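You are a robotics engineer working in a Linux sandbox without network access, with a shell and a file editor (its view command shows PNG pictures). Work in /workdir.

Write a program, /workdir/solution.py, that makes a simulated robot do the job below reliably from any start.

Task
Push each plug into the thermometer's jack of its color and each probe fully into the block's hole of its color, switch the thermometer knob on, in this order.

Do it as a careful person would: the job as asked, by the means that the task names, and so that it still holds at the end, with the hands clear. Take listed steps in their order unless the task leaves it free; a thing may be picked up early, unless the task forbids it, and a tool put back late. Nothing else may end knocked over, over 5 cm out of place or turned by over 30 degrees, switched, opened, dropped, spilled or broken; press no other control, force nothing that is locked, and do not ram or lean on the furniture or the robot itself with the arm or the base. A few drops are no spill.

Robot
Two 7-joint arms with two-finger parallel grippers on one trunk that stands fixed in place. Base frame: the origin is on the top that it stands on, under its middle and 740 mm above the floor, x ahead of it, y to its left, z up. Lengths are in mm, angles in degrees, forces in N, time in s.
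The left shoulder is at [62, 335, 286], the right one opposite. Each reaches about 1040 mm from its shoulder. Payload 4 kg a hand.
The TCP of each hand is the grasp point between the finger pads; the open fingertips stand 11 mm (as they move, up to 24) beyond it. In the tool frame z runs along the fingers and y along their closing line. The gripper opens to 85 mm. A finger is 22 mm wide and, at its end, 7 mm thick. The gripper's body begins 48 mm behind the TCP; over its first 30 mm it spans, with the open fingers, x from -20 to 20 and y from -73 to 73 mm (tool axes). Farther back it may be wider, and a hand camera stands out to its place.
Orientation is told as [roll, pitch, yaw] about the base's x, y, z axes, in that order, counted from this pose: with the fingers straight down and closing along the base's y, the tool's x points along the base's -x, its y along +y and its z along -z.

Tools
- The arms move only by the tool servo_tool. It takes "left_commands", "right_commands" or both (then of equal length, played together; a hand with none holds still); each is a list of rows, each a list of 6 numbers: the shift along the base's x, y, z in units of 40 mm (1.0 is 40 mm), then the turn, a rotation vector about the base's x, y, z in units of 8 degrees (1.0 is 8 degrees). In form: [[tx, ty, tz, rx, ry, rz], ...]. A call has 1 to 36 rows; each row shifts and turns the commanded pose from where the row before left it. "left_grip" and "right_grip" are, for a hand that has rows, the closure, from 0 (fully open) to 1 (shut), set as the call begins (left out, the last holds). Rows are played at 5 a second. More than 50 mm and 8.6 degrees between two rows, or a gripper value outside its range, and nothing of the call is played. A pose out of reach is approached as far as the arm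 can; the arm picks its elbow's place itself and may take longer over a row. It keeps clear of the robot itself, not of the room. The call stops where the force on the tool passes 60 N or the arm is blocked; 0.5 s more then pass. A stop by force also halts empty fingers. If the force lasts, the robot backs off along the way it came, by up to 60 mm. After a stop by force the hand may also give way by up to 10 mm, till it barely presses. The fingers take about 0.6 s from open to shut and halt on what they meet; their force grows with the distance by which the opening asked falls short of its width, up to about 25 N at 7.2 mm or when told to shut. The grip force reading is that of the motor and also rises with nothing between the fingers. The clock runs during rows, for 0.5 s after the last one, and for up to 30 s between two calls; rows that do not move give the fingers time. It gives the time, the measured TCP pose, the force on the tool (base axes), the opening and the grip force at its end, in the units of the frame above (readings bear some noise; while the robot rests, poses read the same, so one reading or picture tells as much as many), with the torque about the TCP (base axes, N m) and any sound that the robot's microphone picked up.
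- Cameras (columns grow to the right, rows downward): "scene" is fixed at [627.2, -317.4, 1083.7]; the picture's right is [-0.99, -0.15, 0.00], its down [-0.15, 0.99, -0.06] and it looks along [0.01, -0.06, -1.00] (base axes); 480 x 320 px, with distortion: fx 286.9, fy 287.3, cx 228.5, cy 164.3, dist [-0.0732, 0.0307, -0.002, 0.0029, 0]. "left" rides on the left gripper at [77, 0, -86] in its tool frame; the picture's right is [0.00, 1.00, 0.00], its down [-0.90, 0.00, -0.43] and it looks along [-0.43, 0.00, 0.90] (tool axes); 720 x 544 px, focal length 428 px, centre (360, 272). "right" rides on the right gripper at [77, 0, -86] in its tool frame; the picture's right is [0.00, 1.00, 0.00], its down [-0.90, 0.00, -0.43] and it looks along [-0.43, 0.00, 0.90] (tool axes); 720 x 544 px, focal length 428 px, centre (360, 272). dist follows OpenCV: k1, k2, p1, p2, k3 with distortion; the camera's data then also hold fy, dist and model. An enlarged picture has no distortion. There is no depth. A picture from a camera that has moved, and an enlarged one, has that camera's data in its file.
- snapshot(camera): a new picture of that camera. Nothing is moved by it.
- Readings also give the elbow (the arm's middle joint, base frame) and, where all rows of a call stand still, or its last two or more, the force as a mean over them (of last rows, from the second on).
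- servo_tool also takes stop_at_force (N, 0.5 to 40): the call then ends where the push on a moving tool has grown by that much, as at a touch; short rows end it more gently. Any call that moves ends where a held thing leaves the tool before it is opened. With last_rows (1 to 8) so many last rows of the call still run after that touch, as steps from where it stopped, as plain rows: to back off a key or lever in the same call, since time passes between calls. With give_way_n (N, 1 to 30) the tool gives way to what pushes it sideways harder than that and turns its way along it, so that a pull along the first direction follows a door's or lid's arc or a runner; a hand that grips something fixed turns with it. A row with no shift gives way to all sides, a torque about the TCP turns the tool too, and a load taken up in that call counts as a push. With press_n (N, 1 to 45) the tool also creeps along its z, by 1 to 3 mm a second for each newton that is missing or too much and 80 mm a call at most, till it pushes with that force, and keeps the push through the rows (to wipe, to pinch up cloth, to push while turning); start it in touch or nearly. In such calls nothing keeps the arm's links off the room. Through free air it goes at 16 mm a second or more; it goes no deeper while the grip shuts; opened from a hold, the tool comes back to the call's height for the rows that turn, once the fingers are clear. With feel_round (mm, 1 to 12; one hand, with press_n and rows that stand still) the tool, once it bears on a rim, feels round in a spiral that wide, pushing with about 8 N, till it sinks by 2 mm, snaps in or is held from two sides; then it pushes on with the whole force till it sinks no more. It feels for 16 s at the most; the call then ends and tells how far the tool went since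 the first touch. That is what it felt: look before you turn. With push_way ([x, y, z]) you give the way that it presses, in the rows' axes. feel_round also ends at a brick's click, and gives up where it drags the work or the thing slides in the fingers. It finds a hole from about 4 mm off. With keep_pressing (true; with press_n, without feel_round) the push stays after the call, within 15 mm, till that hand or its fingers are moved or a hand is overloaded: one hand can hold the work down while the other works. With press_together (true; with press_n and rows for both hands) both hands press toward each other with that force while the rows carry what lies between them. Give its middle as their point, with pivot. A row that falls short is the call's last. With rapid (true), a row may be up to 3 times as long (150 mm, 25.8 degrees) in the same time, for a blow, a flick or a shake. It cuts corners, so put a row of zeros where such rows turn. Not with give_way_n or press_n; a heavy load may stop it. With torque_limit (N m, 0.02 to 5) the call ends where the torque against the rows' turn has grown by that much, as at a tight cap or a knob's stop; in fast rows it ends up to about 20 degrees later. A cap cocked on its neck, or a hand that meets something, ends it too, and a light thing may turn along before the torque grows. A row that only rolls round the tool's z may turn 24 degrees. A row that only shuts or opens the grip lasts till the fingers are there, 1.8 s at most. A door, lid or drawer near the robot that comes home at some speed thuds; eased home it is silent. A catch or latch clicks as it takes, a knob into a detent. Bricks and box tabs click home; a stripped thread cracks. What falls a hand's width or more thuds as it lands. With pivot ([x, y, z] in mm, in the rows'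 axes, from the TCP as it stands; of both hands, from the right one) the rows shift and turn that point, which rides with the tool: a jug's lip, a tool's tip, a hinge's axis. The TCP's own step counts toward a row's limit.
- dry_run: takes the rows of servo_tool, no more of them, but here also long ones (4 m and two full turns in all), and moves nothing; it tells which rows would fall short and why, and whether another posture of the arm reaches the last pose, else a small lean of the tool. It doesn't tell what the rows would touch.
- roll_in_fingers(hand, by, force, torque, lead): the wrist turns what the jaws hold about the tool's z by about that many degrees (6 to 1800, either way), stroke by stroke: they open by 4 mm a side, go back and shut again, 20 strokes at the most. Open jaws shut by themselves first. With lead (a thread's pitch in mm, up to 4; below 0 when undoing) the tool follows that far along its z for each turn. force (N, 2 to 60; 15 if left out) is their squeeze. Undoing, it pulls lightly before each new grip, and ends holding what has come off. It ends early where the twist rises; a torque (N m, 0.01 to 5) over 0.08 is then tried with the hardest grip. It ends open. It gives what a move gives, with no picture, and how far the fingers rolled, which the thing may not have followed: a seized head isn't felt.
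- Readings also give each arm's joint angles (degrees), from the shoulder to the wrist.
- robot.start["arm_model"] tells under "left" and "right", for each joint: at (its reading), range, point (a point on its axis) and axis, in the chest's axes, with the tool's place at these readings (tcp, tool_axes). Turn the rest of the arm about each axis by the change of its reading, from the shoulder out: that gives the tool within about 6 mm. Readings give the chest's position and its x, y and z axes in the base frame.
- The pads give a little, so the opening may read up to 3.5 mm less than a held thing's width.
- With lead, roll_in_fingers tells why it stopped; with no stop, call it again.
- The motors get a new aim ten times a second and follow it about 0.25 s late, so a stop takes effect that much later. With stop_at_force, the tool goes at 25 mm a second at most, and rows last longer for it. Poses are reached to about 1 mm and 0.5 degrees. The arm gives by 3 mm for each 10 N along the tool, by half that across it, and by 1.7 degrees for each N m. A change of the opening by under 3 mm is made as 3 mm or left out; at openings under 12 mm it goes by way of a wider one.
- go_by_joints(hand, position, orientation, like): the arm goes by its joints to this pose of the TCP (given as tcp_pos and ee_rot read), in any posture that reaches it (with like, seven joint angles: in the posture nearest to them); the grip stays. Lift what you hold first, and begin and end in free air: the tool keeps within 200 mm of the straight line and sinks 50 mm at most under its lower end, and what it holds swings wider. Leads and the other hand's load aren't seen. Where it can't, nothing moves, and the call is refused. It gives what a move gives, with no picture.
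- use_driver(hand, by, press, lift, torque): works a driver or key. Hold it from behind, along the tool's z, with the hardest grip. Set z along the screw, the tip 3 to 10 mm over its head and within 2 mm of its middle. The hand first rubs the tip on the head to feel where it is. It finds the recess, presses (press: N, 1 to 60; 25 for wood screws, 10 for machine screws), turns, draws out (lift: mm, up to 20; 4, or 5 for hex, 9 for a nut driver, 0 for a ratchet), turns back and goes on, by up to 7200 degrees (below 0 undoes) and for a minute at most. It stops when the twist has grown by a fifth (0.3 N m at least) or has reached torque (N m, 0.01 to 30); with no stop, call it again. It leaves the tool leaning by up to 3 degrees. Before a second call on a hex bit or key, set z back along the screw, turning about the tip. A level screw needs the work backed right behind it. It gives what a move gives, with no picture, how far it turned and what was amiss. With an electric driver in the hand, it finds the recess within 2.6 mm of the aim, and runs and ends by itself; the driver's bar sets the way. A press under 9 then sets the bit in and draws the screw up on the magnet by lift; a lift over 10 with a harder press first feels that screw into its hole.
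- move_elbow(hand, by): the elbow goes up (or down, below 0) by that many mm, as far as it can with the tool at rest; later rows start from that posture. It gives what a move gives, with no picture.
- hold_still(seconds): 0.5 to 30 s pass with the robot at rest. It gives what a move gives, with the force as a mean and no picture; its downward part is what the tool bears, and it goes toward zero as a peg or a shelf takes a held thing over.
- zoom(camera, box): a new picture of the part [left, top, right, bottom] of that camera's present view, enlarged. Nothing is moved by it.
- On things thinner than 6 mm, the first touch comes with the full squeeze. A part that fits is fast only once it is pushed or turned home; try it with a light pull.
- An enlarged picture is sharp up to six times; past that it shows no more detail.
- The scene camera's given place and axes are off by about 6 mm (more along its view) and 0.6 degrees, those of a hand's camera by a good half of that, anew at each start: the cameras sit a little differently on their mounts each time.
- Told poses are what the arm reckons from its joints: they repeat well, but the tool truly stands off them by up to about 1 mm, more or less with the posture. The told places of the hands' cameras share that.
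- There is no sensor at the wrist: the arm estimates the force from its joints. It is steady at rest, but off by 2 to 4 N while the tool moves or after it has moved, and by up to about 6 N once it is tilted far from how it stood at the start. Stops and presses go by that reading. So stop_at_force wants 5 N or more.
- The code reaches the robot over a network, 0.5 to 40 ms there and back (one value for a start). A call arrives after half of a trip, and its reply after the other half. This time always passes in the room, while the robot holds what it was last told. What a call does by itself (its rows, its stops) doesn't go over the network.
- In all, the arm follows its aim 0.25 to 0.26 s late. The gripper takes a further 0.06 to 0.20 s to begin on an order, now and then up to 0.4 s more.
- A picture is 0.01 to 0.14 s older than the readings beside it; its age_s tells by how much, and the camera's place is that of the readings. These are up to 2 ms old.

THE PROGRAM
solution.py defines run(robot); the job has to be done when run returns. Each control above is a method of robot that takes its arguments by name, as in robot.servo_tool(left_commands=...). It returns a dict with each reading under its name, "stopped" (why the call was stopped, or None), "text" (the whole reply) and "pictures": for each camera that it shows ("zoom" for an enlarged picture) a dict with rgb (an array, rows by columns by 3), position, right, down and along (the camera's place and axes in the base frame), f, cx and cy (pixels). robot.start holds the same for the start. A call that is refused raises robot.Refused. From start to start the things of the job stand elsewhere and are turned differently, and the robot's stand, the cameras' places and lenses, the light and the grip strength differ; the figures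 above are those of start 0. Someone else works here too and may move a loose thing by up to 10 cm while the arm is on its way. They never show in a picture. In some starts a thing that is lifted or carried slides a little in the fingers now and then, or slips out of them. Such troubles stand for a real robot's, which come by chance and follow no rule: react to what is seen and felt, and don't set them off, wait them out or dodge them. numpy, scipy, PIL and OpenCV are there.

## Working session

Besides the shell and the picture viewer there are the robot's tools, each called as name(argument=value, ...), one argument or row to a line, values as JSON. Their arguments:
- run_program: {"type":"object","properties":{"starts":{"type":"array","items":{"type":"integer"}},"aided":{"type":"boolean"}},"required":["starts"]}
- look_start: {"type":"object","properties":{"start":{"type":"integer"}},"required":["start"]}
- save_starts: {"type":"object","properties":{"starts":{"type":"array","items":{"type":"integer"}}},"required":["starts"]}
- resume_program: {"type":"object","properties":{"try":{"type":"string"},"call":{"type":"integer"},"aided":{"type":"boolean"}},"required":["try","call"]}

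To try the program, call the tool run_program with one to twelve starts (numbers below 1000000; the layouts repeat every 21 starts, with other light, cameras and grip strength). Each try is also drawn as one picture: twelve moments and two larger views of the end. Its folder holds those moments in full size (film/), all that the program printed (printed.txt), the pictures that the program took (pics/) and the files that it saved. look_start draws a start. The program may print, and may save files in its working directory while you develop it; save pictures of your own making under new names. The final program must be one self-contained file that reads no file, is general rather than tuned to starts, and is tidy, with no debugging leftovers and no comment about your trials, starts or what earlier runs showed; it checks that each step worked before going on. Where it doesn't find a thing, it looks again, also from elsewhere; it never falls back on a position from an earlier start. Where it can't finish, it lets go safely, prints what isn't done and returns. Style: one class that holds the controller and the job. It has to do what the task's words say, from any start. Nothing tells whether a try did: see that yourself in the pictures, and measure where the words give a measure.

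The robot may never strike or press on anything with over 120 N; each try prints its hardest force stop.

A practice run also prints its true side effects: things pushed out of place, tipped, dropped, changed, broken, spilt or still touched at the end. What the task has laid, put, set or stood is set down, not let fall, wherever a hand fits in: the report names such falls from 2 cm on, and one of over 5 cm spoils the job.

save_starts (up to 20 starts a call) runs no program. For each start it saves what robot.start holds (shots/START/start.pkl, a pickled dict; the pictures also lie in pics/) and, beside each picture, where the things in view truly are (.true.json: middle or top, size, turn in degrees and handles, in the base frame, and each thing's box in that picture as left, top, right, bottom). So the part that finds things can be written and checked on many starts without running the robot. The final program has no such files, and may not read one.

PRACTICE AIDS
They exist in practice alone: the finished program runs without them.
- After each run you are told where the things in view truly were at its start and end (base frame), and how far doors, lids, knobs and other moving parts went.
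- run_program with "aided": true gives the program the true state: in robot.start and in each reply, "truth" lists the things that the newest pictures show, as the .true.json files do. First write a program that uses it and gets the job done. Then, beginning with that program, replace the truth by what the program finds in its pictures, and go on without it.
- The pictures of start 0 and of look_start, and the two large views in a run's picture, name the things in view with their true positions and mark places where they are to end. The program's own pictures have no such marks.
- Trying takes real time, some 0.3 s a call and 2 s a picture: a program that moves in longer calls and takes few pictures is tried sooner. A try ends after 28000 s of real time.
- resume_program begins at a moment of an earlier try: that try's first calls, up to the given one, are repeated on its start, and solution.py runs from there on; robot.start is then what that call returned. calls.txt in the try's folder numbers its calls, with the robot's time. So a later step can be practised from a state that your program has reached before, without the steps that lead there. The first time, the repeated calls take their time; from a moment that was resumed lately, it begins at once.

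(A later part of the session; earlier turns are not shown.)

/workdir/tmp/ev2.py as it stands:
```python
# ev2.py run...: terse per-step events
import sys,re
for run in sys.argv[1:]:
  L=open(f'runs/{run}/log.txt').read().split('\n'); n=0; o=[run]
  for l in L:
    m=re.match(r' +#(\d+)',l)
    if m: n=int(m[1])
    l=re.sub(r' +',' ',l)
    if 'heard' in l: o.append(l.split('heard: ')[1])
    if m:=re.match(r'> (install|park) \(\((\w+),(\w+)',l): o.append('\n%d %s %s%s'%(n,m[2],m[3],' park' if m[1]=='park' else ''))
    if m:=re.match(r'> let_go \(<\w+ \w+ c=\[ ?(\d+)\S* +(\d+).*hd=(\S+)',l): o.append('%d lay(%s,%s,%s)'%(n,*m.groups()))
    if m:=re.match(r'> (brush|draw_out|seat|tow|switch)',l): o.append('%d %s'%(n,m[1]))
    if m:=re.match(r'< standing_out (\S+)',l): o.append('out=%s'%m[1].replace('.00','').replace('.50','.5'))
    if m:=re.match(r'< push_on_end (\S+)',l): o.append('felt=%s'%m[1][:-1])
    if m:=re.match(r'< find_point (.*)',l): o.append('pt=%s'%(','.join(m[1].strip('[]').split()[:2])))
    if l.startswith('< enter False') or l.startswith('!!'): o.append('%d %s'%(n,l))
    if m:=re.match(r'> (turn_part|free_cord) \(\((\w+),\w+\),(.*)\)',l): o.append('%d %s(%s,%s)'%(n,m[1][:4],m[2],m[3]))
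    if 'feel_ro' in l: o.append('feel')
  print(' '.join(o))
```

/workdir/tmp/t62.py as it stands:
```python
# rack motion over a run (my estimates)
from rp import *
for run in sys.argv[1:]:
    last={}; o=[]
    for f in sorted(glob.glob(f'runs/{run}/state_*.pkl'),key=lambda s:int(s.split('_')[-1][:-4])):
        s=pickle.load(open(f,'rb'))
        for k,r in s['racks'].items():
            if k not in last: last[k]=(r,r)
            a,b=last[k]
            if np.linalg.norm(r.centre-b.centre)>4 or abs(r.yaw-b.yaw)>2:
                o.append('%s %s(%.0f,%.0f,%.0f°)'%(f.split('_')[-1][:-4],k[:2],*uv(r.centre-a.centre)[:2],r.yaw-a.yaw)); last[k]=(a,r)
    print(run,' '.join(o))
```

run_program(
  starts=[0,1,2,3,4,5,6,7,8,9],
  aided=true,
)

```text
start 0: the program ran to its end; ended at 1075 s after 675 calls; force stops 0; side effects: none; picture: runs/032_start0/film.png
truly, at the start (base frame, mm): red lead middle [872.0, -500.0, 2.0]; red plug middle [793.0, -599.0, 6.0], turned -49.0 degrees; red probe middle [738.0, -589.0, 7.0], turned -49.0 degrees; yellow lead middle [829.0, -430.0, 2.0]; yellow plug middle [749.0, -528.0, 6.0], turned -48.0 degrees; yellow probe middle [695.0, -518.0, 7.0], turned -48.0 degrees; green lead middle [477.0, -141.0, 2.0]; green plug middle [405.0, -246.0, 6.0], turned -44.0 degrees; green probe middle [351.0, -240.0, 7.0], turned -44.0 degrees; blue lead middle [939.0, -522.0, 2.0]; blue plug middle [893.0, -640.0, 6.0], turned -31.0 degrees; blue probe middle [838.0, -647.0, 7.0], turned -31.0 degrees; purple lead middle [573.0, -187.0, 2.0]; purple plug middle [492.0, -285.0, 6.0], turned -49.0 degrees; purple probe middle [438.0, -275.0, 7.0], turned -49.0 degrees; thermometer knob middle [666.0, -441.0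, 43.0], turned to 0.0 degrees (shut 0.0, open 90.0)
truly, at the end (base frame, mm): red lead middle [665.0, -313.0, 93.0]; red plug middle [585.0, -291.0, 46.0], turned -118.0 degrees; red probe middle [675.0, -235.0, 70.0], turned 103.0 degrees; yellow lead middle [628.0, -248.0, 73.0]; yellow plug middle [615.0, -320.0, 46.0], turned -69.0 degrees; yellow probe middle [701.0, -268.0, 70.0], turned 69.0 degrees; green lead middle [700.0, -277.0, 92.0]; green plug middle [646.0, -349.0, 46.0], turned -36.0 degrees; green probe middle [727.0, -301.0, 70.0], turned 145.0 degrees; blue lead middle [745.0, -423.0, 42.0]; blue plug middle [676.0, -378.0, 46.0], turned -74.0 degrees; blue probe middle [816.0, -606.0, 7.0], turned 17.0 degrees; purple lead middle [715.0, -326.0, 97.0]; purple plug middle [706.0, -408.0, 46.0], turned -45.0 degrees; purple probe middle [779.0, -367.0, 70.0], turned -145.0 degrees; thermometer knob middle [665.0, -441.0, 43.0], turned to 0.0 degrees (shut 0.0, open 90.0)
truly, parts that move: thermometer knob turns from 0 (shut) to 90 (open) degrees: 0 at the start, 0 to 0 on the way, 0 at the end
The blue probe: the hand does not get where it is sent.
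The blue probe: the hand does not get where it is sent.
The blue probe: the hand does not get where it is sent.
The blue probe: the hand does not get where it is sent.
The blue probe: the hand does not get where it is sent.
The blue probe: the hand does not get where it is sent.
ENDED Setback('not every probe could be seated')
real 1149 s

start 1: the program ran to its end; ended at 1068 s after 630 calls; force stops 0; side effects: none; picture: runs/032_start1/film.png
truly, at the start (base frame, mm): red lead middle [849.0, -498.0, 2.0]; red plug middle [788.0, -608.0, 6.0], turned -39.0 degrees; red probe middle [732.0, -607.0, 7.0], turned -39.0 degrees; yellow lead middle [836.0, -367.0, 2.0]; yellow plug middle [798.0, -488.0, 6.0], turned -27.0 degrees; yellow probe middle [744.0, -498.0, 7.0], turned -27.0 degrees; green lead middle [579.0, -88.0, 2.0]; green plug middle [504.0, -190.0, 6.0], turned -46.0 degrees; green probe middle [450.0, -183.0, 7.0], turned -46.0 degrees; blue lead middle [990.0, -508.0, 2.0]; blue plug middle [937.0, -622.0, 6.0], turned -35.0 degrees; blue probe middle [882.0, -626.0, 7.0], turned -35.0 degrees; purple lead middle [580.0, -186.0, 2.0]; purple plug middle [504.0, -287.0, 6.0], turned -46.0 degrees; purple probe middle [450.0, -279.0, 7.0], turned -46.0 degrees; thermometer knob middle [660.0, -455.0, 43.0], turned to 0.0 degrees (shut 0.0, open 90.0)
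truly, at the end (base frame, mm): red lead middle [648.0, -314.0, 109.0]; red plug middle [584.0, -302.0, 46.0], turned -120.0 degrees; red probe middle [647.0, -217.0, 70.0], turned 50.0 degrees; yellow lead middle [609.0, -245.0, 73.0]; yellow plug middle [613.0, -333.0, 46.0], turned -77.0 degrees; yellow probe middle [673.0, -250.0, 70.0], turned 104.0 degrees; green lead middle [744.0, -306.0, 92.0]; green plug middle [643.0, -363.0, 46.0], turned -43.0 degrees; green probe middle [698.0, -284.0, 70.0], turned -99.0 degrees; blue lead middle [736.0, -359.0, 104.0]; blue plug middle [672.0, -393.0, 46.0], turned -49.0 degrees; blue probe middle [724.0, -317.0, 70.0], turned -53.0 degrees; purple lead middle [698.0, -335.0, 96.0]; purple plug middle [701.0, -423.0, 46.0], turned -40.0 degrees; purple probe middle [750.0, -350.0, 70.0], turned -76.0 degrees; thermometer knob middle [660.0, -455.0, 43.0], turned to 90.0 degrees (shut 0.0, open 90.0)
truly, parts that move: thermometer knob turns from 0 (shut) to 90 (open) degrees: 0 at the start, 0 to 90 on the way, 90 at the end
The blue plug: the fingers did not close on it alone.
real 1042 s

start 2: the program ran to its end; ended at 1378 s after 759 calls; force stops 0; side effects: none; picture: runs/032_start2/film.png
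truly, at the start (base frame, mm): red lead middle [869.0, -426.0, 3.0]; red plug middle [835.0, -551.0, 6.0], turned -27.0 degrees; red probe middle [782.0, -558.0, 7.0], turned -31.0 degrees; yellow lead middle [825.0, -437.0, 3.0]; yellow plug middle [739.0, -530.0, 6.0], turned -42.0 degrees; yellow probe middle [686.0, -516.0, 7.0], turned -49.0 degrees; green lead middle [530.0, -63.0, 2.0]; green plug middle [483.0, -181.0, 6.0], turned -31.0 degrees; green probe middle [429.0, -188.0, 7.0], turned -31.0 degrees; blue lead middle [944.0, -547.0, 2.0]; blue plug middle [881.0, -656.0, 6.0], turned -40.0 degrees; blue probe middle [825.0, -654.0, 7.0], turned -40.0 degrees; purple lead middle [561.0, -220.0, 2.0]; purple plug middle [474.0, -316.0, 6.0], turned -63.0 degrees; purple probe middle [425.0, -294.0, 7.0], turned -63.0 degrees; thermometer knob middle [663.0, -445.0, 43.0], turned to 0.0 degrees (shut 0.0, open 90.0)
truly, at the end (base frame, mm): red lead middle [624.0, -349.0, 46.0]; red plug middle [749.0, -401.0, 6.0], turned 45.0 degrees; red probe middle [550.0, -473.0, 7.0], turned -167.0 degrees; yellow lead middle [633.0, -379.0, 56.0]; yellow plug middle [615.0, -314.0, 46.0], turned -140.0 degrees; yellow probe middle [623.0, -538.0, 7.0], turned -162.0 degrees; green lead middle [592.0, -266.0, 38.0]; green plug middle [645.0, -344.0, 46.0], turned -111.0 degrees; green probe middle [416.0, -161.0, 7.0], turned 65.0 degrees; blue lead middle [761.0, -415.0, 31.0]; blue probe middle [796.0, -598.0, 7.0], turned 16.0 degrees; purple lead middle [625.0, -308.0, 35.0]; purple plug middle [703.0, -404.0, 46.0], turned -152.0 degrees; purple probe middle [420.0, -290.0, 7.0], turned -72.0 degrees; thermometer knob middle [662.0, -436.0, 43.0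], turned to 0.0 degrees (shut 0.0, open 90.0); meat thermometer middle [624.0, -365.0, 17.0], turned -46.0 degrees
truly, parts that move: thermometer knob turns from 0 (shut) to 90 (open) degrees: 0 at the start, 0 to 0 on the way, 0 at the end
The red plug: it is not to be seen.
The red plug: it is not to be seen.
The red plug: it does not come to lie well.
The red plug: it does not come to lie well.
The red plug: it does not come to lie well.
The red plug: it does not come to lie well.
ENDED Setback('not every plug could be seated')
real 1291 s

start 3: the program ran to its end; ended at 1942 s after 1054 calls; force stops 1, the hardest at 60 N; side effects: none; picture: runs/032_start3/film.png
truly, at the start (base frame, mm): red lead middle [879.0, -479.0, 2.0]; red plug middle [804.0, -581.0, 6.0], turned -46.0 degrees; red probe middle [749.0, -573.0, 7.0], turned -46.0 degrees; yellow lead middle [870.0, -369.0, 2.0]; yellow plug middle [816.0, -483.0, 6.0], turned -35.0 degrees; yellow probe middle [762.0, -487.0, 7.0], turned -35.0 degrees; green lead middle [524.0, -114.0, 2.0]; green plug middle [445.0, -213.0, 6.0], turned -48.0 degrees; green probe middle [391.0, -204.0, 7.0], turned -48.0 degrees; blue lead middle [1026.0, -483.0, 4.0]; blue plug middle [966.0, -586.0, 6.0], turned -72.0 degrees; blue probe middle [920.0, -556.0, 7.0], turned -72.0 degrees; purple lead middle [577.0, -154.0, 2.0]; purple plug middle [512.0, -262.0, 6.0], turned -41.0 degrees; purple probe middle [457.0, -260.0, 7.0], turned -41.0 degrees; thermometer knob middle [641.0, -459.0, 43.0], turned to 0.0 degrees (shut 0.0, open 90.0)
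truly, at the end (base frame, mm): red lead middle [620.0, -319.0, 67.0]; red plug middle [579.0, -318.0, 46.0], turned -153.0 degrees; red probe middle [604.0, -256.0, 70.0], turned 67.0 degrees; yellow lead middle [626.0, -347.0, 107.0]; yellow plug middle [605.0, -350.0, 46.0], turned -73.0 degrees; yellow probe middle [640.0, -276.0, 84.0], turned 150.0 degrees; green lead middle [701.0, -312.0, 102.0]; green plug middle [632.0, -382.0, 46.0], turned -59.0 degrees; green probe middle [677.0, -297.0, 71.0], turned -102.0 degrees; blue lead middle [714.0, -511.0, 52.0]; blue plug middle [659.0, -415.0, 46.0], turned -80.0 degrees; blue probe middle [862.0, -626.0, 7.0], turned -98.0 degrees; purple lead middle [688.0, -354.0, 94.0]; purple plug middle [686.0, -447.0, 46.0], turned -55.0 degrees; purple probe middle [750.0, -337.0, 70.0], turned 15.0 degrees; thermometer knob middle [642.0, -476.0, 43.0], turned to 0.0 degrees (shut 0.0, open 90.0)
truly, parts that move: thermometer knob turns from 0 (shut) to 90 (open) degrees: 0 at the start, 0 to 0 on the way, 0 at the end
The blue probe: the hand does not get where it is sent.
The blue probe: the hand does not get where it is sent.
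The yellow probe: it did not stay in its socket.
The yellow probe: it is not to be seen.
The blue probe: the hand does not get where it is sent.
The blue probe: the hand does not get where it is sent.
The yellow probe: it is not to be seen.
The yellow probe: it is not to be seen.
The blue probe: the hand does not get where it is sent.
The blue probe: the hand does not get where it is sent.
The yellow probe: it is not to be seen.
The yellow probe: it is not to be seen.
ENDED Setback('not every probe could be seated')
real 1791 s

start 4: the program ran to its end; ended at 1553 s after 915 calls; force stops 0; side effects: none; picture: runs/032_start4/film.png
truly, at the start (base frame, mm): red lead middle [862.0, -489.0, 2.0]; red plug middle [794.0, -596.0, 6.0], turned -42.0 degrees; red probe middle [738.0, -591.0, 7.0], turned -42.0 degrees; yellow lead middle [809.0, -405.0, 2.0]; yellow plug middle [752.0, -518.0, 6.0], turned -36.0 degrees; yellow probe middle [698.0, -520.0, 7.0], turned -36.0 degrees; green lead middle [485.0, -105.0, 2.0]; green plug middle [436.0, -222.0, 6.0], turned -32.0 degrees; green probe middle [382.0, -227.0, 7.0], turned -32.0 degrees; blue lead middle [956.0, -502.0, 2.0]; blue plug middle [898.0, -614.0, 6.0], turned -37.0 degrees; blue probe middle [843.0, -615.0, 7.0], turned -37.0 degrees; purple lead middle [530.0, -179.0, 2.0]; purple plug middle [484.0, -297.0, 6.0], turned -31.0 degrees; purple probe middle [429.0, -304.0, 7.0], turned -31.0 degrees; thermometer knob middle [654.0, -453.0, 43.0], turned to 0.0 degrees (shut 0.0, open 90.0)
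truly, at the end (base frame, mm): red lead middle [583.0, -225.0, 68.0]; red plug middle [571.0, -319.0, 46.0], turned -115.0 degrees; red probe middle [645.0, -205.0, 70.0], turned -59.0 degrees; yellow lead middle [622.0, -269.0, 101.0]; yellow plug middle [590.0, -356.0, 46.0], turned -87.0 degrees; yellow probe middle [675.0, -234.0, 70.0], turned -179.0 degrees; green lead middle [702.0, -291.0, 87.0]; green plug middle [610.0, -393.0, 46.0], turned -65.0 degrees; green probe middle [705.0, -264.0, 70.0], turned -165.0 degrees; blue lead middle [729.0, -327.0, 112.0]; blue plug middle [629.0, -431.0, 47.0], turned -70.0 degrees; blue probe middle [735.0, -293.0, 70.0], turned 0.0 degrees; purple lead middle [694.0, -356.0, 83.0]; purple plug middle [648.0, -468.0, 46.0], turned -55.0 degrees; purple probe middle [765.0, -323.0, 70.0], turned -109.0 degrees; thermometer knob middle [600.0, -487.0, 43.0], turned to 90.0 degrees (shut 0.0, open 90.0)
truly, parts that move: thermometer knob turns from 0 (shut) to 90 (open) degrees: 0 at the start, 0 to 90 on the way, 90 at the end
The blue probe: the hand does not get where it is sent.
The blue probe: the hand does not get where it is sent.
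The yellow probe: it does not go home.
The yellow probe: it is not to be seen.
real 1897 s

start 5: the program ran to its end; ended at 966 s after 622 calls; force stops 0; side effects: none; picture: runs/032_start5/film.png
truly, at the start (base frame, mm): red lead middle [870.0, -482.0, 3.0]; red plug middle [799.0, -586.0, 6.0], turned -44.0 degrees; red probe middle [743.0, -581.0, 7.0], turned -44.0 degrees; yellow lead middle [819.0, -419.0, 2.0]; yellow plug middle [751.0, -526.0, 6.0], turned -41.0 degrees; yellow probe middle [697.0, -524.0, 7.0], turned -41.0 degrees; green lead middle [551.0, -45.0, 2.0]; green plug middle [509.0, -164.0, 6.0], turned -29.0 degrees; green probe middle [454.0, -173.0, 7.0], turned -29.0 degrees; blue lead middle [943.0, -489.0, 3.0]; blue plug middle [934.0, -615.0, 6.0], turned -12.0 degrees; blue probe middle [883.0, -639.0, 7.0], turned -17.0 degrees; purple lead middle [641.0, -117.0, 2.0]; purple plug middle [575.0, -218.0, 6.0], turned -43.0 degrees; purple probe middle [521.0, -213.0, 7.0], turned -43.0 degrees; thermometer knob middle [656.0, -459.0, 43.0], turned to 0.0 degrees (shut 0.0, open 90.0)
truly, at the end (base frame, mm): red lead middle [632.0, -319.0, 102.0]; red plug middle [566.0, -313.0, 46.0], turned -41.0 degrees; red probe middle [654.0, -232.0, 70.0], turned 34.0 degrees; yellow lead middle [598.0, -255.0, 90.0]; yellow plug middle [598.0, -341.0, 46.0], turned -66.0 degrees; yellow probe middle [684.0, -261.0, 70.0], turned 73.0 degrees; green lead middle [729.0, -305.0, 86.0]; green plug middle [630.0, -369.0, 46.0], turned -49.0 degrees; green probe middle [714.0, -291.0, 70.0], turned 173.0 degrees; blue lead middle [666.0, -393.0, 85.0]; blue plug middle [661.0, -396.0, 46.0], turned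 128.0 degrees; blue probe middle [777.0, -497.0, 13.0], turned 156.0 degrees; purple lead middle [719.0, -363.0, 64.0]; purple plug middle [693.0, -424.0, 46.0], turned 59.0 degrees; purple probe middle [774.0, -350.0, 70.0], turned -67.0 degrees; thermometer knob middle [654.0, -459.0, 43.0], turned to 0.0 degrees (shut 0.0, open 90.0)
truly, parts that move: thermometer knob turns from 0 (shut) to 90 (open) degrees: 0 at the start, 0 to 0 on the way, 0 at the end
The blue probe: the hand does not get where it is sent.
The blue probe: the hand does not get where it is sent.
The blue probe: the hand does not get where it is sent.
The blue probe: the hand does not get where it is sent.
The blue probe: the hand does not get where it is sent.
The blue probe: the hand does not get where it is sent.
ENDED Setback('not every probe could be seated')
real 950 s

start 6: the program ran to its end; ended at 1472 s after 789 calls; force stops 0; side effects: none; picture: runs/032_start6/film.png
truly, at the start (base frame, mm): red lead middle [888.0, -435.0, 2.0]; red plug middle [831.0, -548.0, 6.0], turned -36.0 degrees; red probe middle [776.0, -549.0, 7.0], turned -36.0 degrees; yellow lead middle [835.0, -404.0, 2.0]; yellow plug middle [763.0, -508.0, 6.0], turned -44.0 degrees; yellow probe middle [708.0, -503.0, 7.0], turned -44.0 degrees; green lead middle [524.0, -55.0, 2.0]; green plug middle [493.0, -177.0, 6.0], turned -24.0 degrees; green probe middle [440.0, -191.0, 7.0], turned -24.0 degrees; blue lead middle [1023.0, -480.0, 4.0]; blue plug middle [966.0, -588.0, 6.0], turned -64.0 degrees; blue probe middle [916.0, -565.0, 7.0], turned -64.0 degrees; purple lead middle [583.0, -184.0, 2.0]; purple plug middle [509.0, -289.0, 6.0], turned -51.0 degrees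; purple probe middle [456.0, -278.0, 7.0], turned -51.0 degrees; thermometer knob middle [659.0, -458.0, 43.0], turned to 0.0 degrees (shut 0.0, open 90.0)
truly, at the end (base frame, mm): red lead middle [638.0, -237.0, 98.0]; red plug middle [558.0, -247.0, 46.0], turned -39.0 degrees; red probe middle [630.0, -238.0, 73.0], turned -137.0 degrees; yellow lead middle [672.0, -336.0, 103.0]; yellow plug middle [574.0, -286.0, 46.0], turned -95.0 degrees; yellow probe middle [658.0, -269.0, 70.0], turned -170.0 degrees; green lead middle [693.0, -272.0, 86.0]; green plug middle [590.0, -324.0, 46.0], turned -71.0 degrees; green probe middle [687.0, -300.0, 70.0], turned -91.0 degrees; blue lead middle [714.0, -338.0, 98.0]; blue plug middle [607.0, -363.0, 46.0], turned -83.0 degrees; blue probe middle [715.0, -331.0, 70.0], turned -98.0 degrees; purple lead middle [663.0, -344.0, 89.0]; purple plug middle [623.0, -402.0, 46.0], turned -111.0 degrees; purple probe middle [744.0, -362.0, 70.0], turned -41.0 degrees; thermometer knob middle [572.0, -416.0, 43.0], turned to 90.0 degrees (shut 0.0, open 90.0)
truly, parts that move: thermometer knob turns from 0 (shut) to 90 (open) degrees: 0 at the start, 0 to 90 on the way, 90 at the end
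real 1753 s

start 7: the program ran to its end; ended at 1316 s after 790 calls; force stops 0; side effects: none; picture: runs/032_start7/film.png
truly, at the start (base frame, mm): red lead middle [890.0, -477.0, 2.0]; red plug middle [813.0, -578.0, 6.0], turned -47.0 degrees; red probe middle [758.0, -569.0, 7.0], turned -47.0 degrees; yellow lead middle [881.0, -359.0, 2.0]; yellow plug middle [809.0, -457.0, 6.0], turned -48.0 degrees; yellow probe middle [756.0, -448.0, 7.0], turned -48.0 degrees; green lead middle [538.0, -36.0, 2.0]; green plug middle [505.0, -158.0, 6.0], turned -25.0 degrees; green probe middle [452.0, -171.0, 7.0], turned -25.0 degrees; blue lead middle [916.0, -542.0, 2.0]; blue plug middle [854.0, -652.0, 6.0], turned -39.0 degrees; blue probe middle [799.0, -651.0, 7.0], turned -39.0 degrees; purple lead middle [573.0, -157.0, 2.0]; purple plug middle [508.0, -266.0, 6.0], turned -40.0 degrees; purple probe middle [454.0, -265.0, 7.0], turned -40.0 degrees; thermometer knob middle [653.0, -453.0, 43.0], turned to 0.0 degrees (shut 0.0, open 90.0)
truly, at the end (base frame, mm): red lead middle [585.0, -207.0, 69.0]; red plug middle [583.0, -297.0, 46.0], turned -82.0 degrees; red probe middle [632.0, -224.0, 70.0], turned 56.0 degrees; yellow lead middle [666.0, -272.0, 107.0]; yellow plug middle [611.0, -329.0, 46.0], turned -66.0 degrees; yellow probe middle [663.0, -252.0, 70.0], turned -107.0 degrees; green lead middle [742.0, -302.0, 99.0]; green plug middle [639.0, -360.0, 46.0], turned -47.0 degrees; green probe middle [694.0, -280.0, 70.0], turned -84.0 degrees; blue lead middle [659.0, -299.0, 105.0]; blue plug middle [667.0, -391.0, 46.0], turned -48.0 degrees; blue probe middle [594.0, -308.0, 60.0], turned -49.0 degrees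; purple lead middle [697.0, -327.0, 89.0]; purple plug middle [695.0, -422.0, 46.0], turned -43.0 degrees; purple probe middle [756.0, -337.0, 70.0], turned -16.0 degrees; thermometer knob middle [653.0, -453.0, 43.0], turned to 0.0 degrees (shut 0.0, open 90.0)
truly, parts that move: thermometer knob turns from 0 (shut) to 90 (open) degrees: 0 at the start, 0 to 0 on the way, 0 at the end
The blue probe: the hand does not get where it is sent.
The blue probe: the hand does not get where it is sent.
The blue probe: it is not to be seen.
The blue probe: it is not to be seen.
The blue probe: it is not to be seen.
The blue probe: it is not to be seen.
ENDED Setback('not every probe could be seated')
real 1259 s

start 8: the program ran to its end; ended at 1035 s after 639 calls; force stops 0; side effects: none; picture: runs/032_start8/film.png
truly, at the start (base frame, mm): red lead middle [881.0, -444.0, 2.0]; red plug middle [823.0, -556.0, 6.0], turned -35.0 degrees; red probe middle [768.0, -559.0, 7.0], turned -35.0 degrees; yellow lead middle [813.0, -426.0, 2.0]; yellow plug middle [739.0, -529.0, 6.0], turned -45.0 degrees; yellow probe middle [685.0, -523.0, 7.0], turned -45.0 degrees; green lead middle [503.0, -115.0, 2.0]; green plug middle [436.0, -222.0, 6.0], turned -42.0 degrees; green probe middle [381.0, -218.0, 7.0], turned -42.0 degrees; blue lead middle [954.0, -449.0, 2.0]; blue plug middle [940.0, -575.0, 6.0], turned -16.0 degrees; blue probe middle [889.0, -596.0, 7.0], turned -16.0 degrees; purple lead middle [561.0, -198.0, 2.0]; purple plug middle [494.0, -306.0, 6.0], turned -41.0 degrees; purple probe middle [440.0, -303.0, 7.0], turned -41.0 degrees; thermometer knob middle [654.0, -453.0, 43.0], turned to 0.0 degrees (shut 0.0, open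 90.0)
truly, at the end (base frame, mm): red lead middle [589.0, -435.0, 31.0]; red plug middle [575.0, -302.0, 46.0], turned -42.0 degrees; red probe middle [704.0, -461.0, 32.0], turned 180.0 degrees; yellow lead middle [601.0, -231.0, 74.0]; yellow plug middle [605.0, -332.0, 46.0], turned -64.0 degrees; yellow probe middle [680.0, -235.0, 70.0], turned 89.0 degrees; green lead middle [715.0, -273.0, 85.0]; green plug middle [635.0, -361.0, 46.0], turned -42.0 degrees; green probe middle [708.0, -266.0, 70.0], turned 180.0 degrees; blue lead middle [653.0, -439.0, 47.0]; blue plug middle [664.0, -391.0, 46.0], turned -129.0 degrees; blue probe middle [591.0, -542.0, 7.0], turned 29.0 degrees; purple lead middle [705.0, -319.0, 96.0]; purple plug middle [694.0, -421.0, 46.0], turned -70.0 degrees; purple probe middle [765.0, -327.0, 70.0], turned -107.0 degrees; thermometer knob middle [653.0, -453.0, 43.0], turned to 0.0 degrees (shut 0.0, open 90.0)
truly, parts that move: thermometer knob turns from 0 (shut) to 90 (open) degrees: 0 at the start, 0 to 0 on the way, 0 at the end
The blue probe: the hand does not get where it is sent.
The blue probe: the hand does not get where it is sent.
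The red probe: there is no way to grip it.
The red probe: there is no way to grip it.
The blue probe: the hand does not get where it is sent.
The blue probe: the hand does not get where it is sent.
The red probe: there is no way to grip it.
The red probe: there is no way to grip it.
The blue probe: the hand does not get where it is sent.
The blue probe: the hand does not get where it is sent.
The red probe: there is no way to grip it.
The red probe: there is no way to grip it.
ENDED Setback('not every probe could be seated')
real 928 s

start 9: the program ran to its end; ended at 980 s after 604 calls; force stops 0; side effects: none; picture: runs/032_start9/film.png
truly, at the start (base frame, mm): red lead middle [946.0, -433.0, 3.0]; red plug middle [865.0, -526.0, 6.0], turned -47.0 degrees; red probe middle [810.0, -517.0, 7.0], turned -47.0 degrees; yellow lead middle [784.0, -444.0, 2.0]; yellow plug middle [717.0, -547.0, 6.0], turned -34.0 degrees; yellow probe middle [663.0, -551.0, 7.0], turned -34.0 degrees; green lead middle [484.0, -100.0, 2.0]; green plug middle [433.0, -216.0, 6.0], turned -33.0 degrees; green probe middle [378.0, -220.0, 7.0], turned -33.0 degrees; blue lead middle [916.0, -499.0, 2.0]; blue plug middle [914.0, -625.0, 6.0], turned -11.0 degrees; blue probe middle [865.0, -651.0, 7.0], turned -11.0 degrees; purple lead middle [538.0, -193.0, 2.0]; purple plug middle [477.0, -304.0, 6.0], turned -38.0 degrees; purple probe middle [423.0, -305.0, 7.0], turned -38.0 degrees; thermometer knob middle [663.0, -442.0, 43.0], turned to 0.0 degrees (shut 0.0, open 90.0)
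truly, at the end (base frame, mm): red lead middle [635.0, -291.0, 103.0]; red plug middle [601.0, -301.0, 46.0], turned -65.0 degrees; red probe middle [650.0, -223.0, 70.0], turned 101.0 degrees; yellow lead middle [666.0, -347.0, 114.0]; yellow plug middle [628.0, -332.0, 46.0], turned -75.0 degrees; yellow probe middle [679.0, -253.0, 70.0], turned 148.0 degrees; green lead middle [739.0, -288.0, 80.0]; green plug middle [656.0, -364.0, 46.0], turned -44.0 degrees; green probe middle [707.0, -284.0, 70.0], turned -150.0 degrees; blue lead middle [671.0, -413.0, 94.0]; blue plug middle [684.0, -395.0, 46.0], turned -79.0 degrees; blue probe middle [751.0, -525.0, 17.0], turned 45.0 degrees; purple lead middle [748.0, -337.0, 99.0]; purple plug middle [712.0, -427.0, 46.0], turned -131.0 degrees; purple probe middle [764.0, -346.0, 70.0], turned -54.0 degrees; thermometer knob middle [669.0, -457.0, 43.0], turned to -0.0 degrees (shut 0.0, open 90.0)
truly, parts that move: thermometer knob turns from 0 (shut) to 90 (open) degrees: 0 at the start, 0 to 0 on the way, -0 at the end
The blue probe: the hand does not get where it is sent.
The blue probe: the hand does not get where it is sent.
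The blue probe: the hand does not get where it is sent.
The blue probe: the hand does not get where it is sent.
The blue probe: the hand does not get where it is sent.
The blue probe: the hand does not get where it is sent.
ENDED Setback('not every probe could be seated')
real 961 s
```

```bash
cd /workdir && python3 tmp/ev2.py 032_start0 032_start1 032_start4 032_start6 | sed 's/!! travel the hand does not get where it is sent/!!nohand/g' | cut -c1-330; PYTHONPATH=$PYTHONPATH:tmp python3 tmp/t62.py 032_start{0,1,2,3,4,5,6,7,8,9}
```

```text
032_start0 
17 purple plug 30 seat snap out=0 felt=-1.9 
59 green plug 75 seat snap out=0.5 felt=-1.5 
104 yellow plug 121 lay(766,71,45) 135 seat snap out=-2 felt=-1.5 
166 yellow probe park 184 lay(815,63,161) 
187 red plug 206 lay(685,71,0) 219 seat snap out=-1 felt=-1.2 
248 red probe park 265 lay(858,77,151) 
268 blue plug 287 lay(705,61,-15) 300 seat snap out=0.5 felt=-1.0 
329 green probe 343 seat pt=0.,-1.5 snap out=-0.5 felt=0.5 
375 purple probe 391 seat pt=0.,-1.2 snap out=-1.5 felt=-0.0 
424 blue probe 427 turn(purple,80) 438 !! turn_part the hand does not get where it is sent 
438 blue probe 441 turn(purple,80) 452 !! turn_part the hand does not get where it is sent 
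452 red probe 468 seat pt=-0.4,0.1 snap out=-2 felt=-0.2 
502 yellow probe 505 turn(green,80) 516 turn(green,80) 527 turn(green,80) 548 seat 558 brush 570 brush pt=1.,2. snap out=2 felt=2.6 out=3 felt=-0.0 
619 blue probe 622 turn(purple,80) 633 !! turn_part the hand does not get where it is sent 
633 blue probe 636 turn(purple,80) 647 !! turn_part the hand does not get where it is sent 
647 blue probe 650 turn(purple,80) 661 !! turn_part the hand does not get where it is sent 
661 blue probe 664 turn(purple,80) 675 !! turn_part the hand does not get where it is sent
032_start1 
15 purple plug 28 seat snap out=0.5 felt=-1.2 
57 green plug 73 seat snap out=1 felt=-1.0 
105 yellow plug 122 lay(769,60,15) 135 seat snap out=0.5 felt=-0.7 
164 yellow probe park 181 lay(820,50,162) 
184 red plug 203 lay(689,60,-0) 216 seat snap out=-2 felt=-1.2 
246 red probe park 263 lay(864,65,152) 
266 blue plug 286 !! pick the fingers did not close on it alone 
286 blue plug 305 lay(548,70,-15) 318 seat snap out=1.5 felt=-1.1 
350 green probe 367 seat pt=-1.1,-2.5 snap out=0.5 felt=0.3 
396 purple probe 412 seat pt=0.1,-0.8 snap out=0.5 felt=0.0 
442 blue probe 445 turn(purple,80) 470 seat pt=-0.8,-1.2 snap out=-0.5 felt=0.2 
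498 red probe 515 seat pt=-0.,0. snap out=0.5 felt=0.4 
546 yellow probe 549 turn(red,-80) 576 seat pt=-0.1,-0.2 snap out=-1.5 felt=0.1 611 switch
032_start4 
15 purple plug 28 seat snap out=0 felt=-1.2 
57 green plug 73 seat snap out=0.5 felt=-1.6 
102 yellow plug 120 lay(766,52,45) 133 seat snap out=0 felt=-1.5 
162 yellow probe park 179 lay(825,59,165) 
182 red plug 199 lay(706,62,0) 214 seat snap out=-0.5 felt=-1.1 
242 red probe park 259 lay(770,44,160) 
262 blue plug 281 lay(605,62,-15) 295 seat snap out=0 felt=-1.0 
321 green probe 338 seat pt=0.2,-0.4 snap out=0.5 felt=0.2 
371 purple probe 387 seat pt=-0.2,-0.6 snap out=-1 felt=0.1 
419 blue probe 422 turn(purple,80) 433 !! turn_part the hand does not get where it is sent 
433 blue probe 436 turn(purple,80) 447 !! turn_part the hand does not get where it is sent 
447 red probe 463 seat pt=0.1,0.4 snap out=0 felt=0.5 
494 yellow probe 520 seat 530 brush pt=None pt=None pt=None 557 < enter False 557 draw_out 572 brush pt=None pt=None pt=None 600 < enter False 600 draw_out 617 brush pt=None pt=None pt=None 643 < enter False 643 draw_out 658 brush pt=None pt=None pt=None 684 < enter False 684 draw_out 687 !! seat it does not go home 689 lay(926,
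692 yellow probe 732 !! inspect it is not to be seen 
732 blue probe 748 seat pt=-0.,0. snap out=4.5 felt=2.7 out=3 felt=2.3 out=3 felt=2.2 804 free(blue,-110) 807 turn(blue,-110,45) pop snap out=-1 felt=0.0 
833 yellow probe 851 lay(929,41,156) 864 seat pt=-0.5,-0.7 snap out=-0.5 felt=0.2 898 switch
032_start6 
15 purple plug 29 lay(713,53,135) 43 seat snap out=1.5 felt=-1.4 
70 green plug 86 seat snap out=0 felt=-1.2 
112 yellow plug 129 lay(771,53,45) 142 seat snap out=1.5 felt=-1.2 
171 yellow probe park 188 lay(829,60,164) 
191 red plug 210 lay(523,74,-15) 223 seat snap out=-1.5 felt=-1.7 
248 red probe park 
259 blue plug 284 lay(524,74,-15) 301 seat snap out=-1 felt=-1.2 
329 green probe 345 seat pt=-0.8,-0.1 snap out=0 felt=0.0 
375 purple probe 394 lay(438,101,11) 407 seat pt=-0.3,-0.6 snap out=0.5 felt=0.2 
437 blue probe 440 turn(purple,80) 468 seat pt=0.2,-0.1 out=1.5 out=1 snap felt=0.0 
505 red probe 521 seat pt=0.1,0.4 snap out=5.5 felt=2.8 out=5 felt=3.0 out=5 felt=2.6 570 free(red,-110) 573 turn(red,-110,45) pop out=3.5 felt=Non out=8 felt=2.7 out=None snap felt=4.9 624 free(red,-110) 627 turn(red,-110,45) pop out=2.5 felt=2.7 out=3 snap felt=2.5 out=2.5 felt=2.2 672 free(red,150) 675 turn(red,150,45) pop ou
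722 yellow probe 739 seat pt=0.,-0.5 snap out=0.5 felt=0.1 772 switch
032_start0 139 pr(-3,4,0°)
032_start1 630 pl(1,4,-3°)
032_start2 007 pl(5,2,1°) 013 pl(6,6,1°) 013 pr(5,6,-0°) 227 pl(2,4,2°) 235 pl(4,8,2°) 239 pl(2,4,2°) 247 pl(4,8,2°) 251 pl(2,4,2°) 259 pl(3,8,2°) 279 pl(2,4,2°) 287 pl(4,8,2°) 291 pl(3,4,2°) 299 pl(4,8,2°) 303 pl(2,4,2°) 311 pl(3,8,2°) 601 pl(1,13,-2°)
032_start3 019 pr(4,2,1°) 021 pl(4,1,0°) 196 pl(17,-8,-1°) 599 pr(-26,-38,21°) 777 pr(-23,-34,20°)
032_start4 009 pl(-7,-1,-0°) 009 pr(-6,-0,0°) 011 pl(1,-2,-0°) 011 pr(2,-0,0°) 013 pl(-3,-4,-0°) 013 pr(-3,-3,0°) 698 pl(-3,-50,-14°) 915 pl(0,-46,-18°)
032_start5 
032_start6 007 pl(-4,2,0°) 013 pl(-8,-0,0°) 013 pr(-8,-1,0°) 197 pl(-75,-11,-18°) 199 pr(-9,-8,-4°) 644 pr(-4,-10,-5°) 789 pl(-74,-6,-21°)
032_start7 009 pr(5,-1,-1°) 018 pl(4,2,1°) 061 pr(3,3,-1°)
032_start8 
032_start9 189 pl(23,6,-9°)
```

```bash
cd /workdir && for s in 0 3 4 5 7 8 9; do echo "== $s"; grep -m1 -B7 '!! travel' runs/032_start$s/log.txt | sed 's/ \+/ /g; s/servo command=//; s/ t=[0-9]*//' | cut -c1-170; done
```

```text
== 0
== 3
== 4
== 5
== 7
== 8
== 9
```

```bash
cd /workdir && grep -m1 -B16 '!! turn_part' runs/032_start0/log.txt | sed 's/ \+/ /g; s/servo command=//; s/ t=[0-9]*//' | cut -c1-210; python3 tmp/ev2.py 032_start{2,3,5,7,8,9} | sed 's/ the hand does not get where it is sent/ nohand/g; s/seat snap out=[-0-9.]* felt=-[0-9.]*/OK/; s/seat pt=[-0-9.,]* snap out=[-0-9.]* felt=-\?0[0-9.]*/OK/' | grep -v "turn_part nohand $" | cut -c1-260 | awk '/OK $/{printf "%s| ",$0;next}{print}'
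```

```text
 #425 3 grip=0.0 [814.7 231.5 154.6] q [-46 69 -24 77 -74 62 140] F [-2.4 0.4 -0.2] w 84.7 
 #426 14 [768.9 247.2 216.8] q [ -4 45 12 57 -22 70 63] F [-1.6 0.1 0.9] w 84.7 
 #427 snapshot right
< cord_near purple
> turn_part ((purple,probe),80)
 #428 3 grip=0.65 [768.8 247.2 216.4] q [ -4 45 12 57 -22 70 63] F [-1.5 0.1 0.9] w 30.0 
 #429 1 [768.8 247.2 216.4] q [ -4 45 12 57 -22 70 63] F [-1.5 0.1 0.9] w 30.0 
 #430 go_by hand=right positio=[718.4, -368.8, 216.4] orienta=[0.2000000000000003, 15.599999999999996, -134.8] like=[-16.365031083908786, 46.124481181794444, -16.649924517834055, 56.91220221940245, 0.0, 68.0504
 #431 1 [768.8 246.9 216.1] q [-16 47 -16 56 0 68 51] F [-1.6 -0.8 1.9] w 30.0 
 #432 go_by hand=right positio=[718.3, -369.1, 216.0] orienta=[0.2000000000000003, 15.500000000000016, -134.8] like=[-16.298876237732284, 46.16278291052898, -16.533719641221282, 56.86324538995894, 0.0, 68.11213
 #433 1 [768.8 246.9 216. ] q [-16 47 -16 56 0 68 51] F [-1.6 -0.8 1.9] w 30.0 
 #434 go_by hand=right positio=[718.2, -369.0, 216.0] orienta=[0.2000000000000003, 15.500000000000016, -134.8] like=[-16.29661922537003, 46.14505653123802, -16.53677854405793, 56.899239447049084, 0.0, 68.092667
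 #435 1 [768.8 246.9 216. ] q [-16 47 -16 56 0 68 51] F [-1.6 -0.8 1.9] w 30.0 
 #436 go_by hand=right positio=[718.2, -369.0, 216.0] orienta=[0.2000000000000003, 15.500000000000016, -134.8] like=[-16.29661922537003, 46.14505653123802, -16.53677854405793, 56.899239447049084, 0.0, 68.092667
 #437 1 [768.8 246.9 216. ] q [-16 47 -16 56 0 68 51] F [-1.6 -0.8 1.8] w 30.0 
 #438 go_by hand=right positio=[718.2, -369.0, 216.0] orienta=[0.2000000000000003, 15.500000000000016, -134.8] like=[-16.29661922537003, 46.14505653123802, -16.53677854405793, 56.899239447049084, 0.0, 68.092667
!! turn_part the hand does not get where it is sent
032_start2 
15 purple plug 30 lay(702,60,135) 44 seat feel snap out=1.5 felt=-1.3 
74 green plug 77 turn(purple,-80) 102 OK | 133 yellow plug 150 lay(761,70,30) 163 OK | 192 yellow probe park 210 lay(814,61,163) 
213 red plug 265 !! inspect it is not to be seen 
265 red plug 317 !! inspect it is not to be seen 
317 blue plug 320 turn(yellow,-80) 347 lay(699,60,-0) 363 OK | 392 blue probe park 
397 red plug 405 tow 416 lay(640,61,15) 425 tow 436 lay(700,60,150) 445 tow 463 lay(640,61,150) 472 tow 484 lay(700,60,150) 487 !! install it does not come to lie well 
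487 red plug 497 tow 510 lay(640,61,150) 519 tow 531 lay(700,60,150) 540 tow 558 lay(640,61,150) 567 tow 579 lay(700,60,150) 582 !! install it does not come to lie well 
582 red plug 585 turn(green,-80) 601 tow 613 lay(637,71,150) 620 tow 631 lay(697,70,150) 638 tow 655 lay(638,71,150) 662 tow 673 lay(697,70,150) 676 !! install it does not come to lie well 
676 red plug 684 tow 695 lay(637,71,150) 702 tow 713 lay(697,70,150) 720 tow 738 lay(638,71,150) 745 tow 756 lay(697,70,150) 759 !! install it does not come to lie well
032_start3 
21 purple plug 34 OK | 63 green plug 80 OK | 109 yellow plug 126 lay(724,49,0) 140 OK | 170 yellow probe park 187 lay(914,46,151) 
190 red plug 207 lay(537,89,-15) 221 OK | 249 red probe park 269 lay(782,35,161) 
272 blue plug 275 turn(red,-80) 303 lay(537,89,-15) 317 OK | 348 green probe 363 OK | 394 purple probe 410 OK | 469 red probe 487 OK | 515 yellow probe 518 turn(red,-80) 544 seat pt=-0.4,-0.5 out=4.5 out=2 felt=2.4 out=None 585 !! push_on_end it did not stay in its socket 
585 yellow probe 588 turn(purple,80) 599 turn(purple,80) 659 !! inspect it is not to be seen 
659 blue probe 662 turn(green,-80) 673 turn(green,-80) 684 turn(green,-80) 708 seat 708 !! seat nohand 709 lay(1027,146,-135) 
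712 blue probe 716 turn(green,-80) 727 turn(green,-80) 738 turn(green,-80) 762 seat 762 !! seat nohand 763 lay(1027,146,-135) 
766 yellow probe 819 !! inspect it is not to be seen 
819 yellow probe 871 !! inspect it is not to be seen 
871 blue probe 874 turn(green,-80) 885 turn(green,-80) 897 turn(green,-80) pop snap 921 seat 921 !! seat nohand 922 lay(1028,146,-135) 
925 blue probe 945 seat 945 !! seat nohand 946 lay(1028,146,-135) 
949 yellow probe 1002 !! inspect it is not to be seen 
1002 yellow probe 1054 !! inspect it is not to be seen
032_start5 
15 purple plug 30 lay(527,79,120) 43 OK | 73 green plug 90 OK | 119 yellow plug 137 lay(767,50,30) 151 OK | 182 yellow probe park 200 lay(823,44,164) 
203 red plug 206 turn(purple,-80) 217 turn(purple,-80) 228 turn(purple,-80) 250 lay(726,50,0) 263 OK | 292 red probe park 
297 blue plug 315 OK | 345 green probe 359 OK | 390 purple probe 408 OK | 468 red probe 484 OK | 514 yellow probe 532 OK | 608 blue probe 611 turn(purple,80) 622 !! turn_part nohand
032_start7 
15 purple plug 28 OK | 58 green plug 74 OK | 100 yellow plug 117 lay(768,49,45) 132 OK | 162 yellow probe park 179 lay(833,40,161) 
182 red plug 199 lay(687,60,-0) 212 OK | 241 red probe park 258 lay(681,62,162) 
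261 blue plug 281 lay(569,70,-15) 294 OK | 323 green probe 339 OK | 371 purple probe 389 lay(521,84,-3) 402 seat 412 brush pt=-0.2,-0.8 snap out=-1 felt=0.3 
474 red probe 490 OK | 520 yellow probe 546 OK | 582 blue probe 634 !! inspect it is not to be seen 
634 blue probe 686 !! inspect it is not to be seen 
686 blue probe 738 !! inspect it is not to be seen 
738 blue probe 790 !! inspect it is not to be seen
032_start8 
21 purple plug 36 lay(724,52,135) 49 OK | 79 green plug 95 OK | 123 yellow plug 140 lay(764,52,30) 153 OK | 185 yellow probe park 202 lay(700,48,155) 
205 red plug 222 lay(783,62,-15) 239 seat 249 brush feel snap out=-1 felt=-0.9 
280 red probe park 
285 blue plug 295 tow 306 lay(784,52,150) 326 seat feel snap out=-0.5 felt=-1.1 
354 green probe 368 OK | 400 purple probe 417 OK | 481 red probe 489 tow 489 !! tow there is no way to grip it 
489 red probe 497 tow 497 !! tow there is no way to grip it 
497 yellow probe 513 seat pt=-0.2,-0.8 out=3 out=2.5 snap felt=0.2 
579 red probe 587 tow 587 !! tow there is no way to grip it 
587 red probe 595 tow 595 !! tow there is no way to grip it 
623 red probe 631 tow 631 !! tow there is no way to grip it 
631 red probe 639 tow 639 !! tow there is no way to grip it
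032_start9 
21 purple plug 35 OK | 64 green plug 81 OK | 110 yellow plug 126 seat feel snap out=-1 felt=-2.0 
152 yellow probe park 169 lay(929,91,159) 
172 red plug 175 turn(purple,-80) 202 lay(762,59,30) 215 OK | 244 red probe park 
249 blue plug 272 lay(681,59,0) 288 OK | 316 green probe 329 OK | 358 purple probe 375 seat pt=None snap out=0.5 felt=-0.2 
432 red probe 453 lay(803,53,161) 467 OK | 499 yellow probe 515 OK | 590 blue probe 593 turn(purple,80) 604 !! turn_part nohand
```

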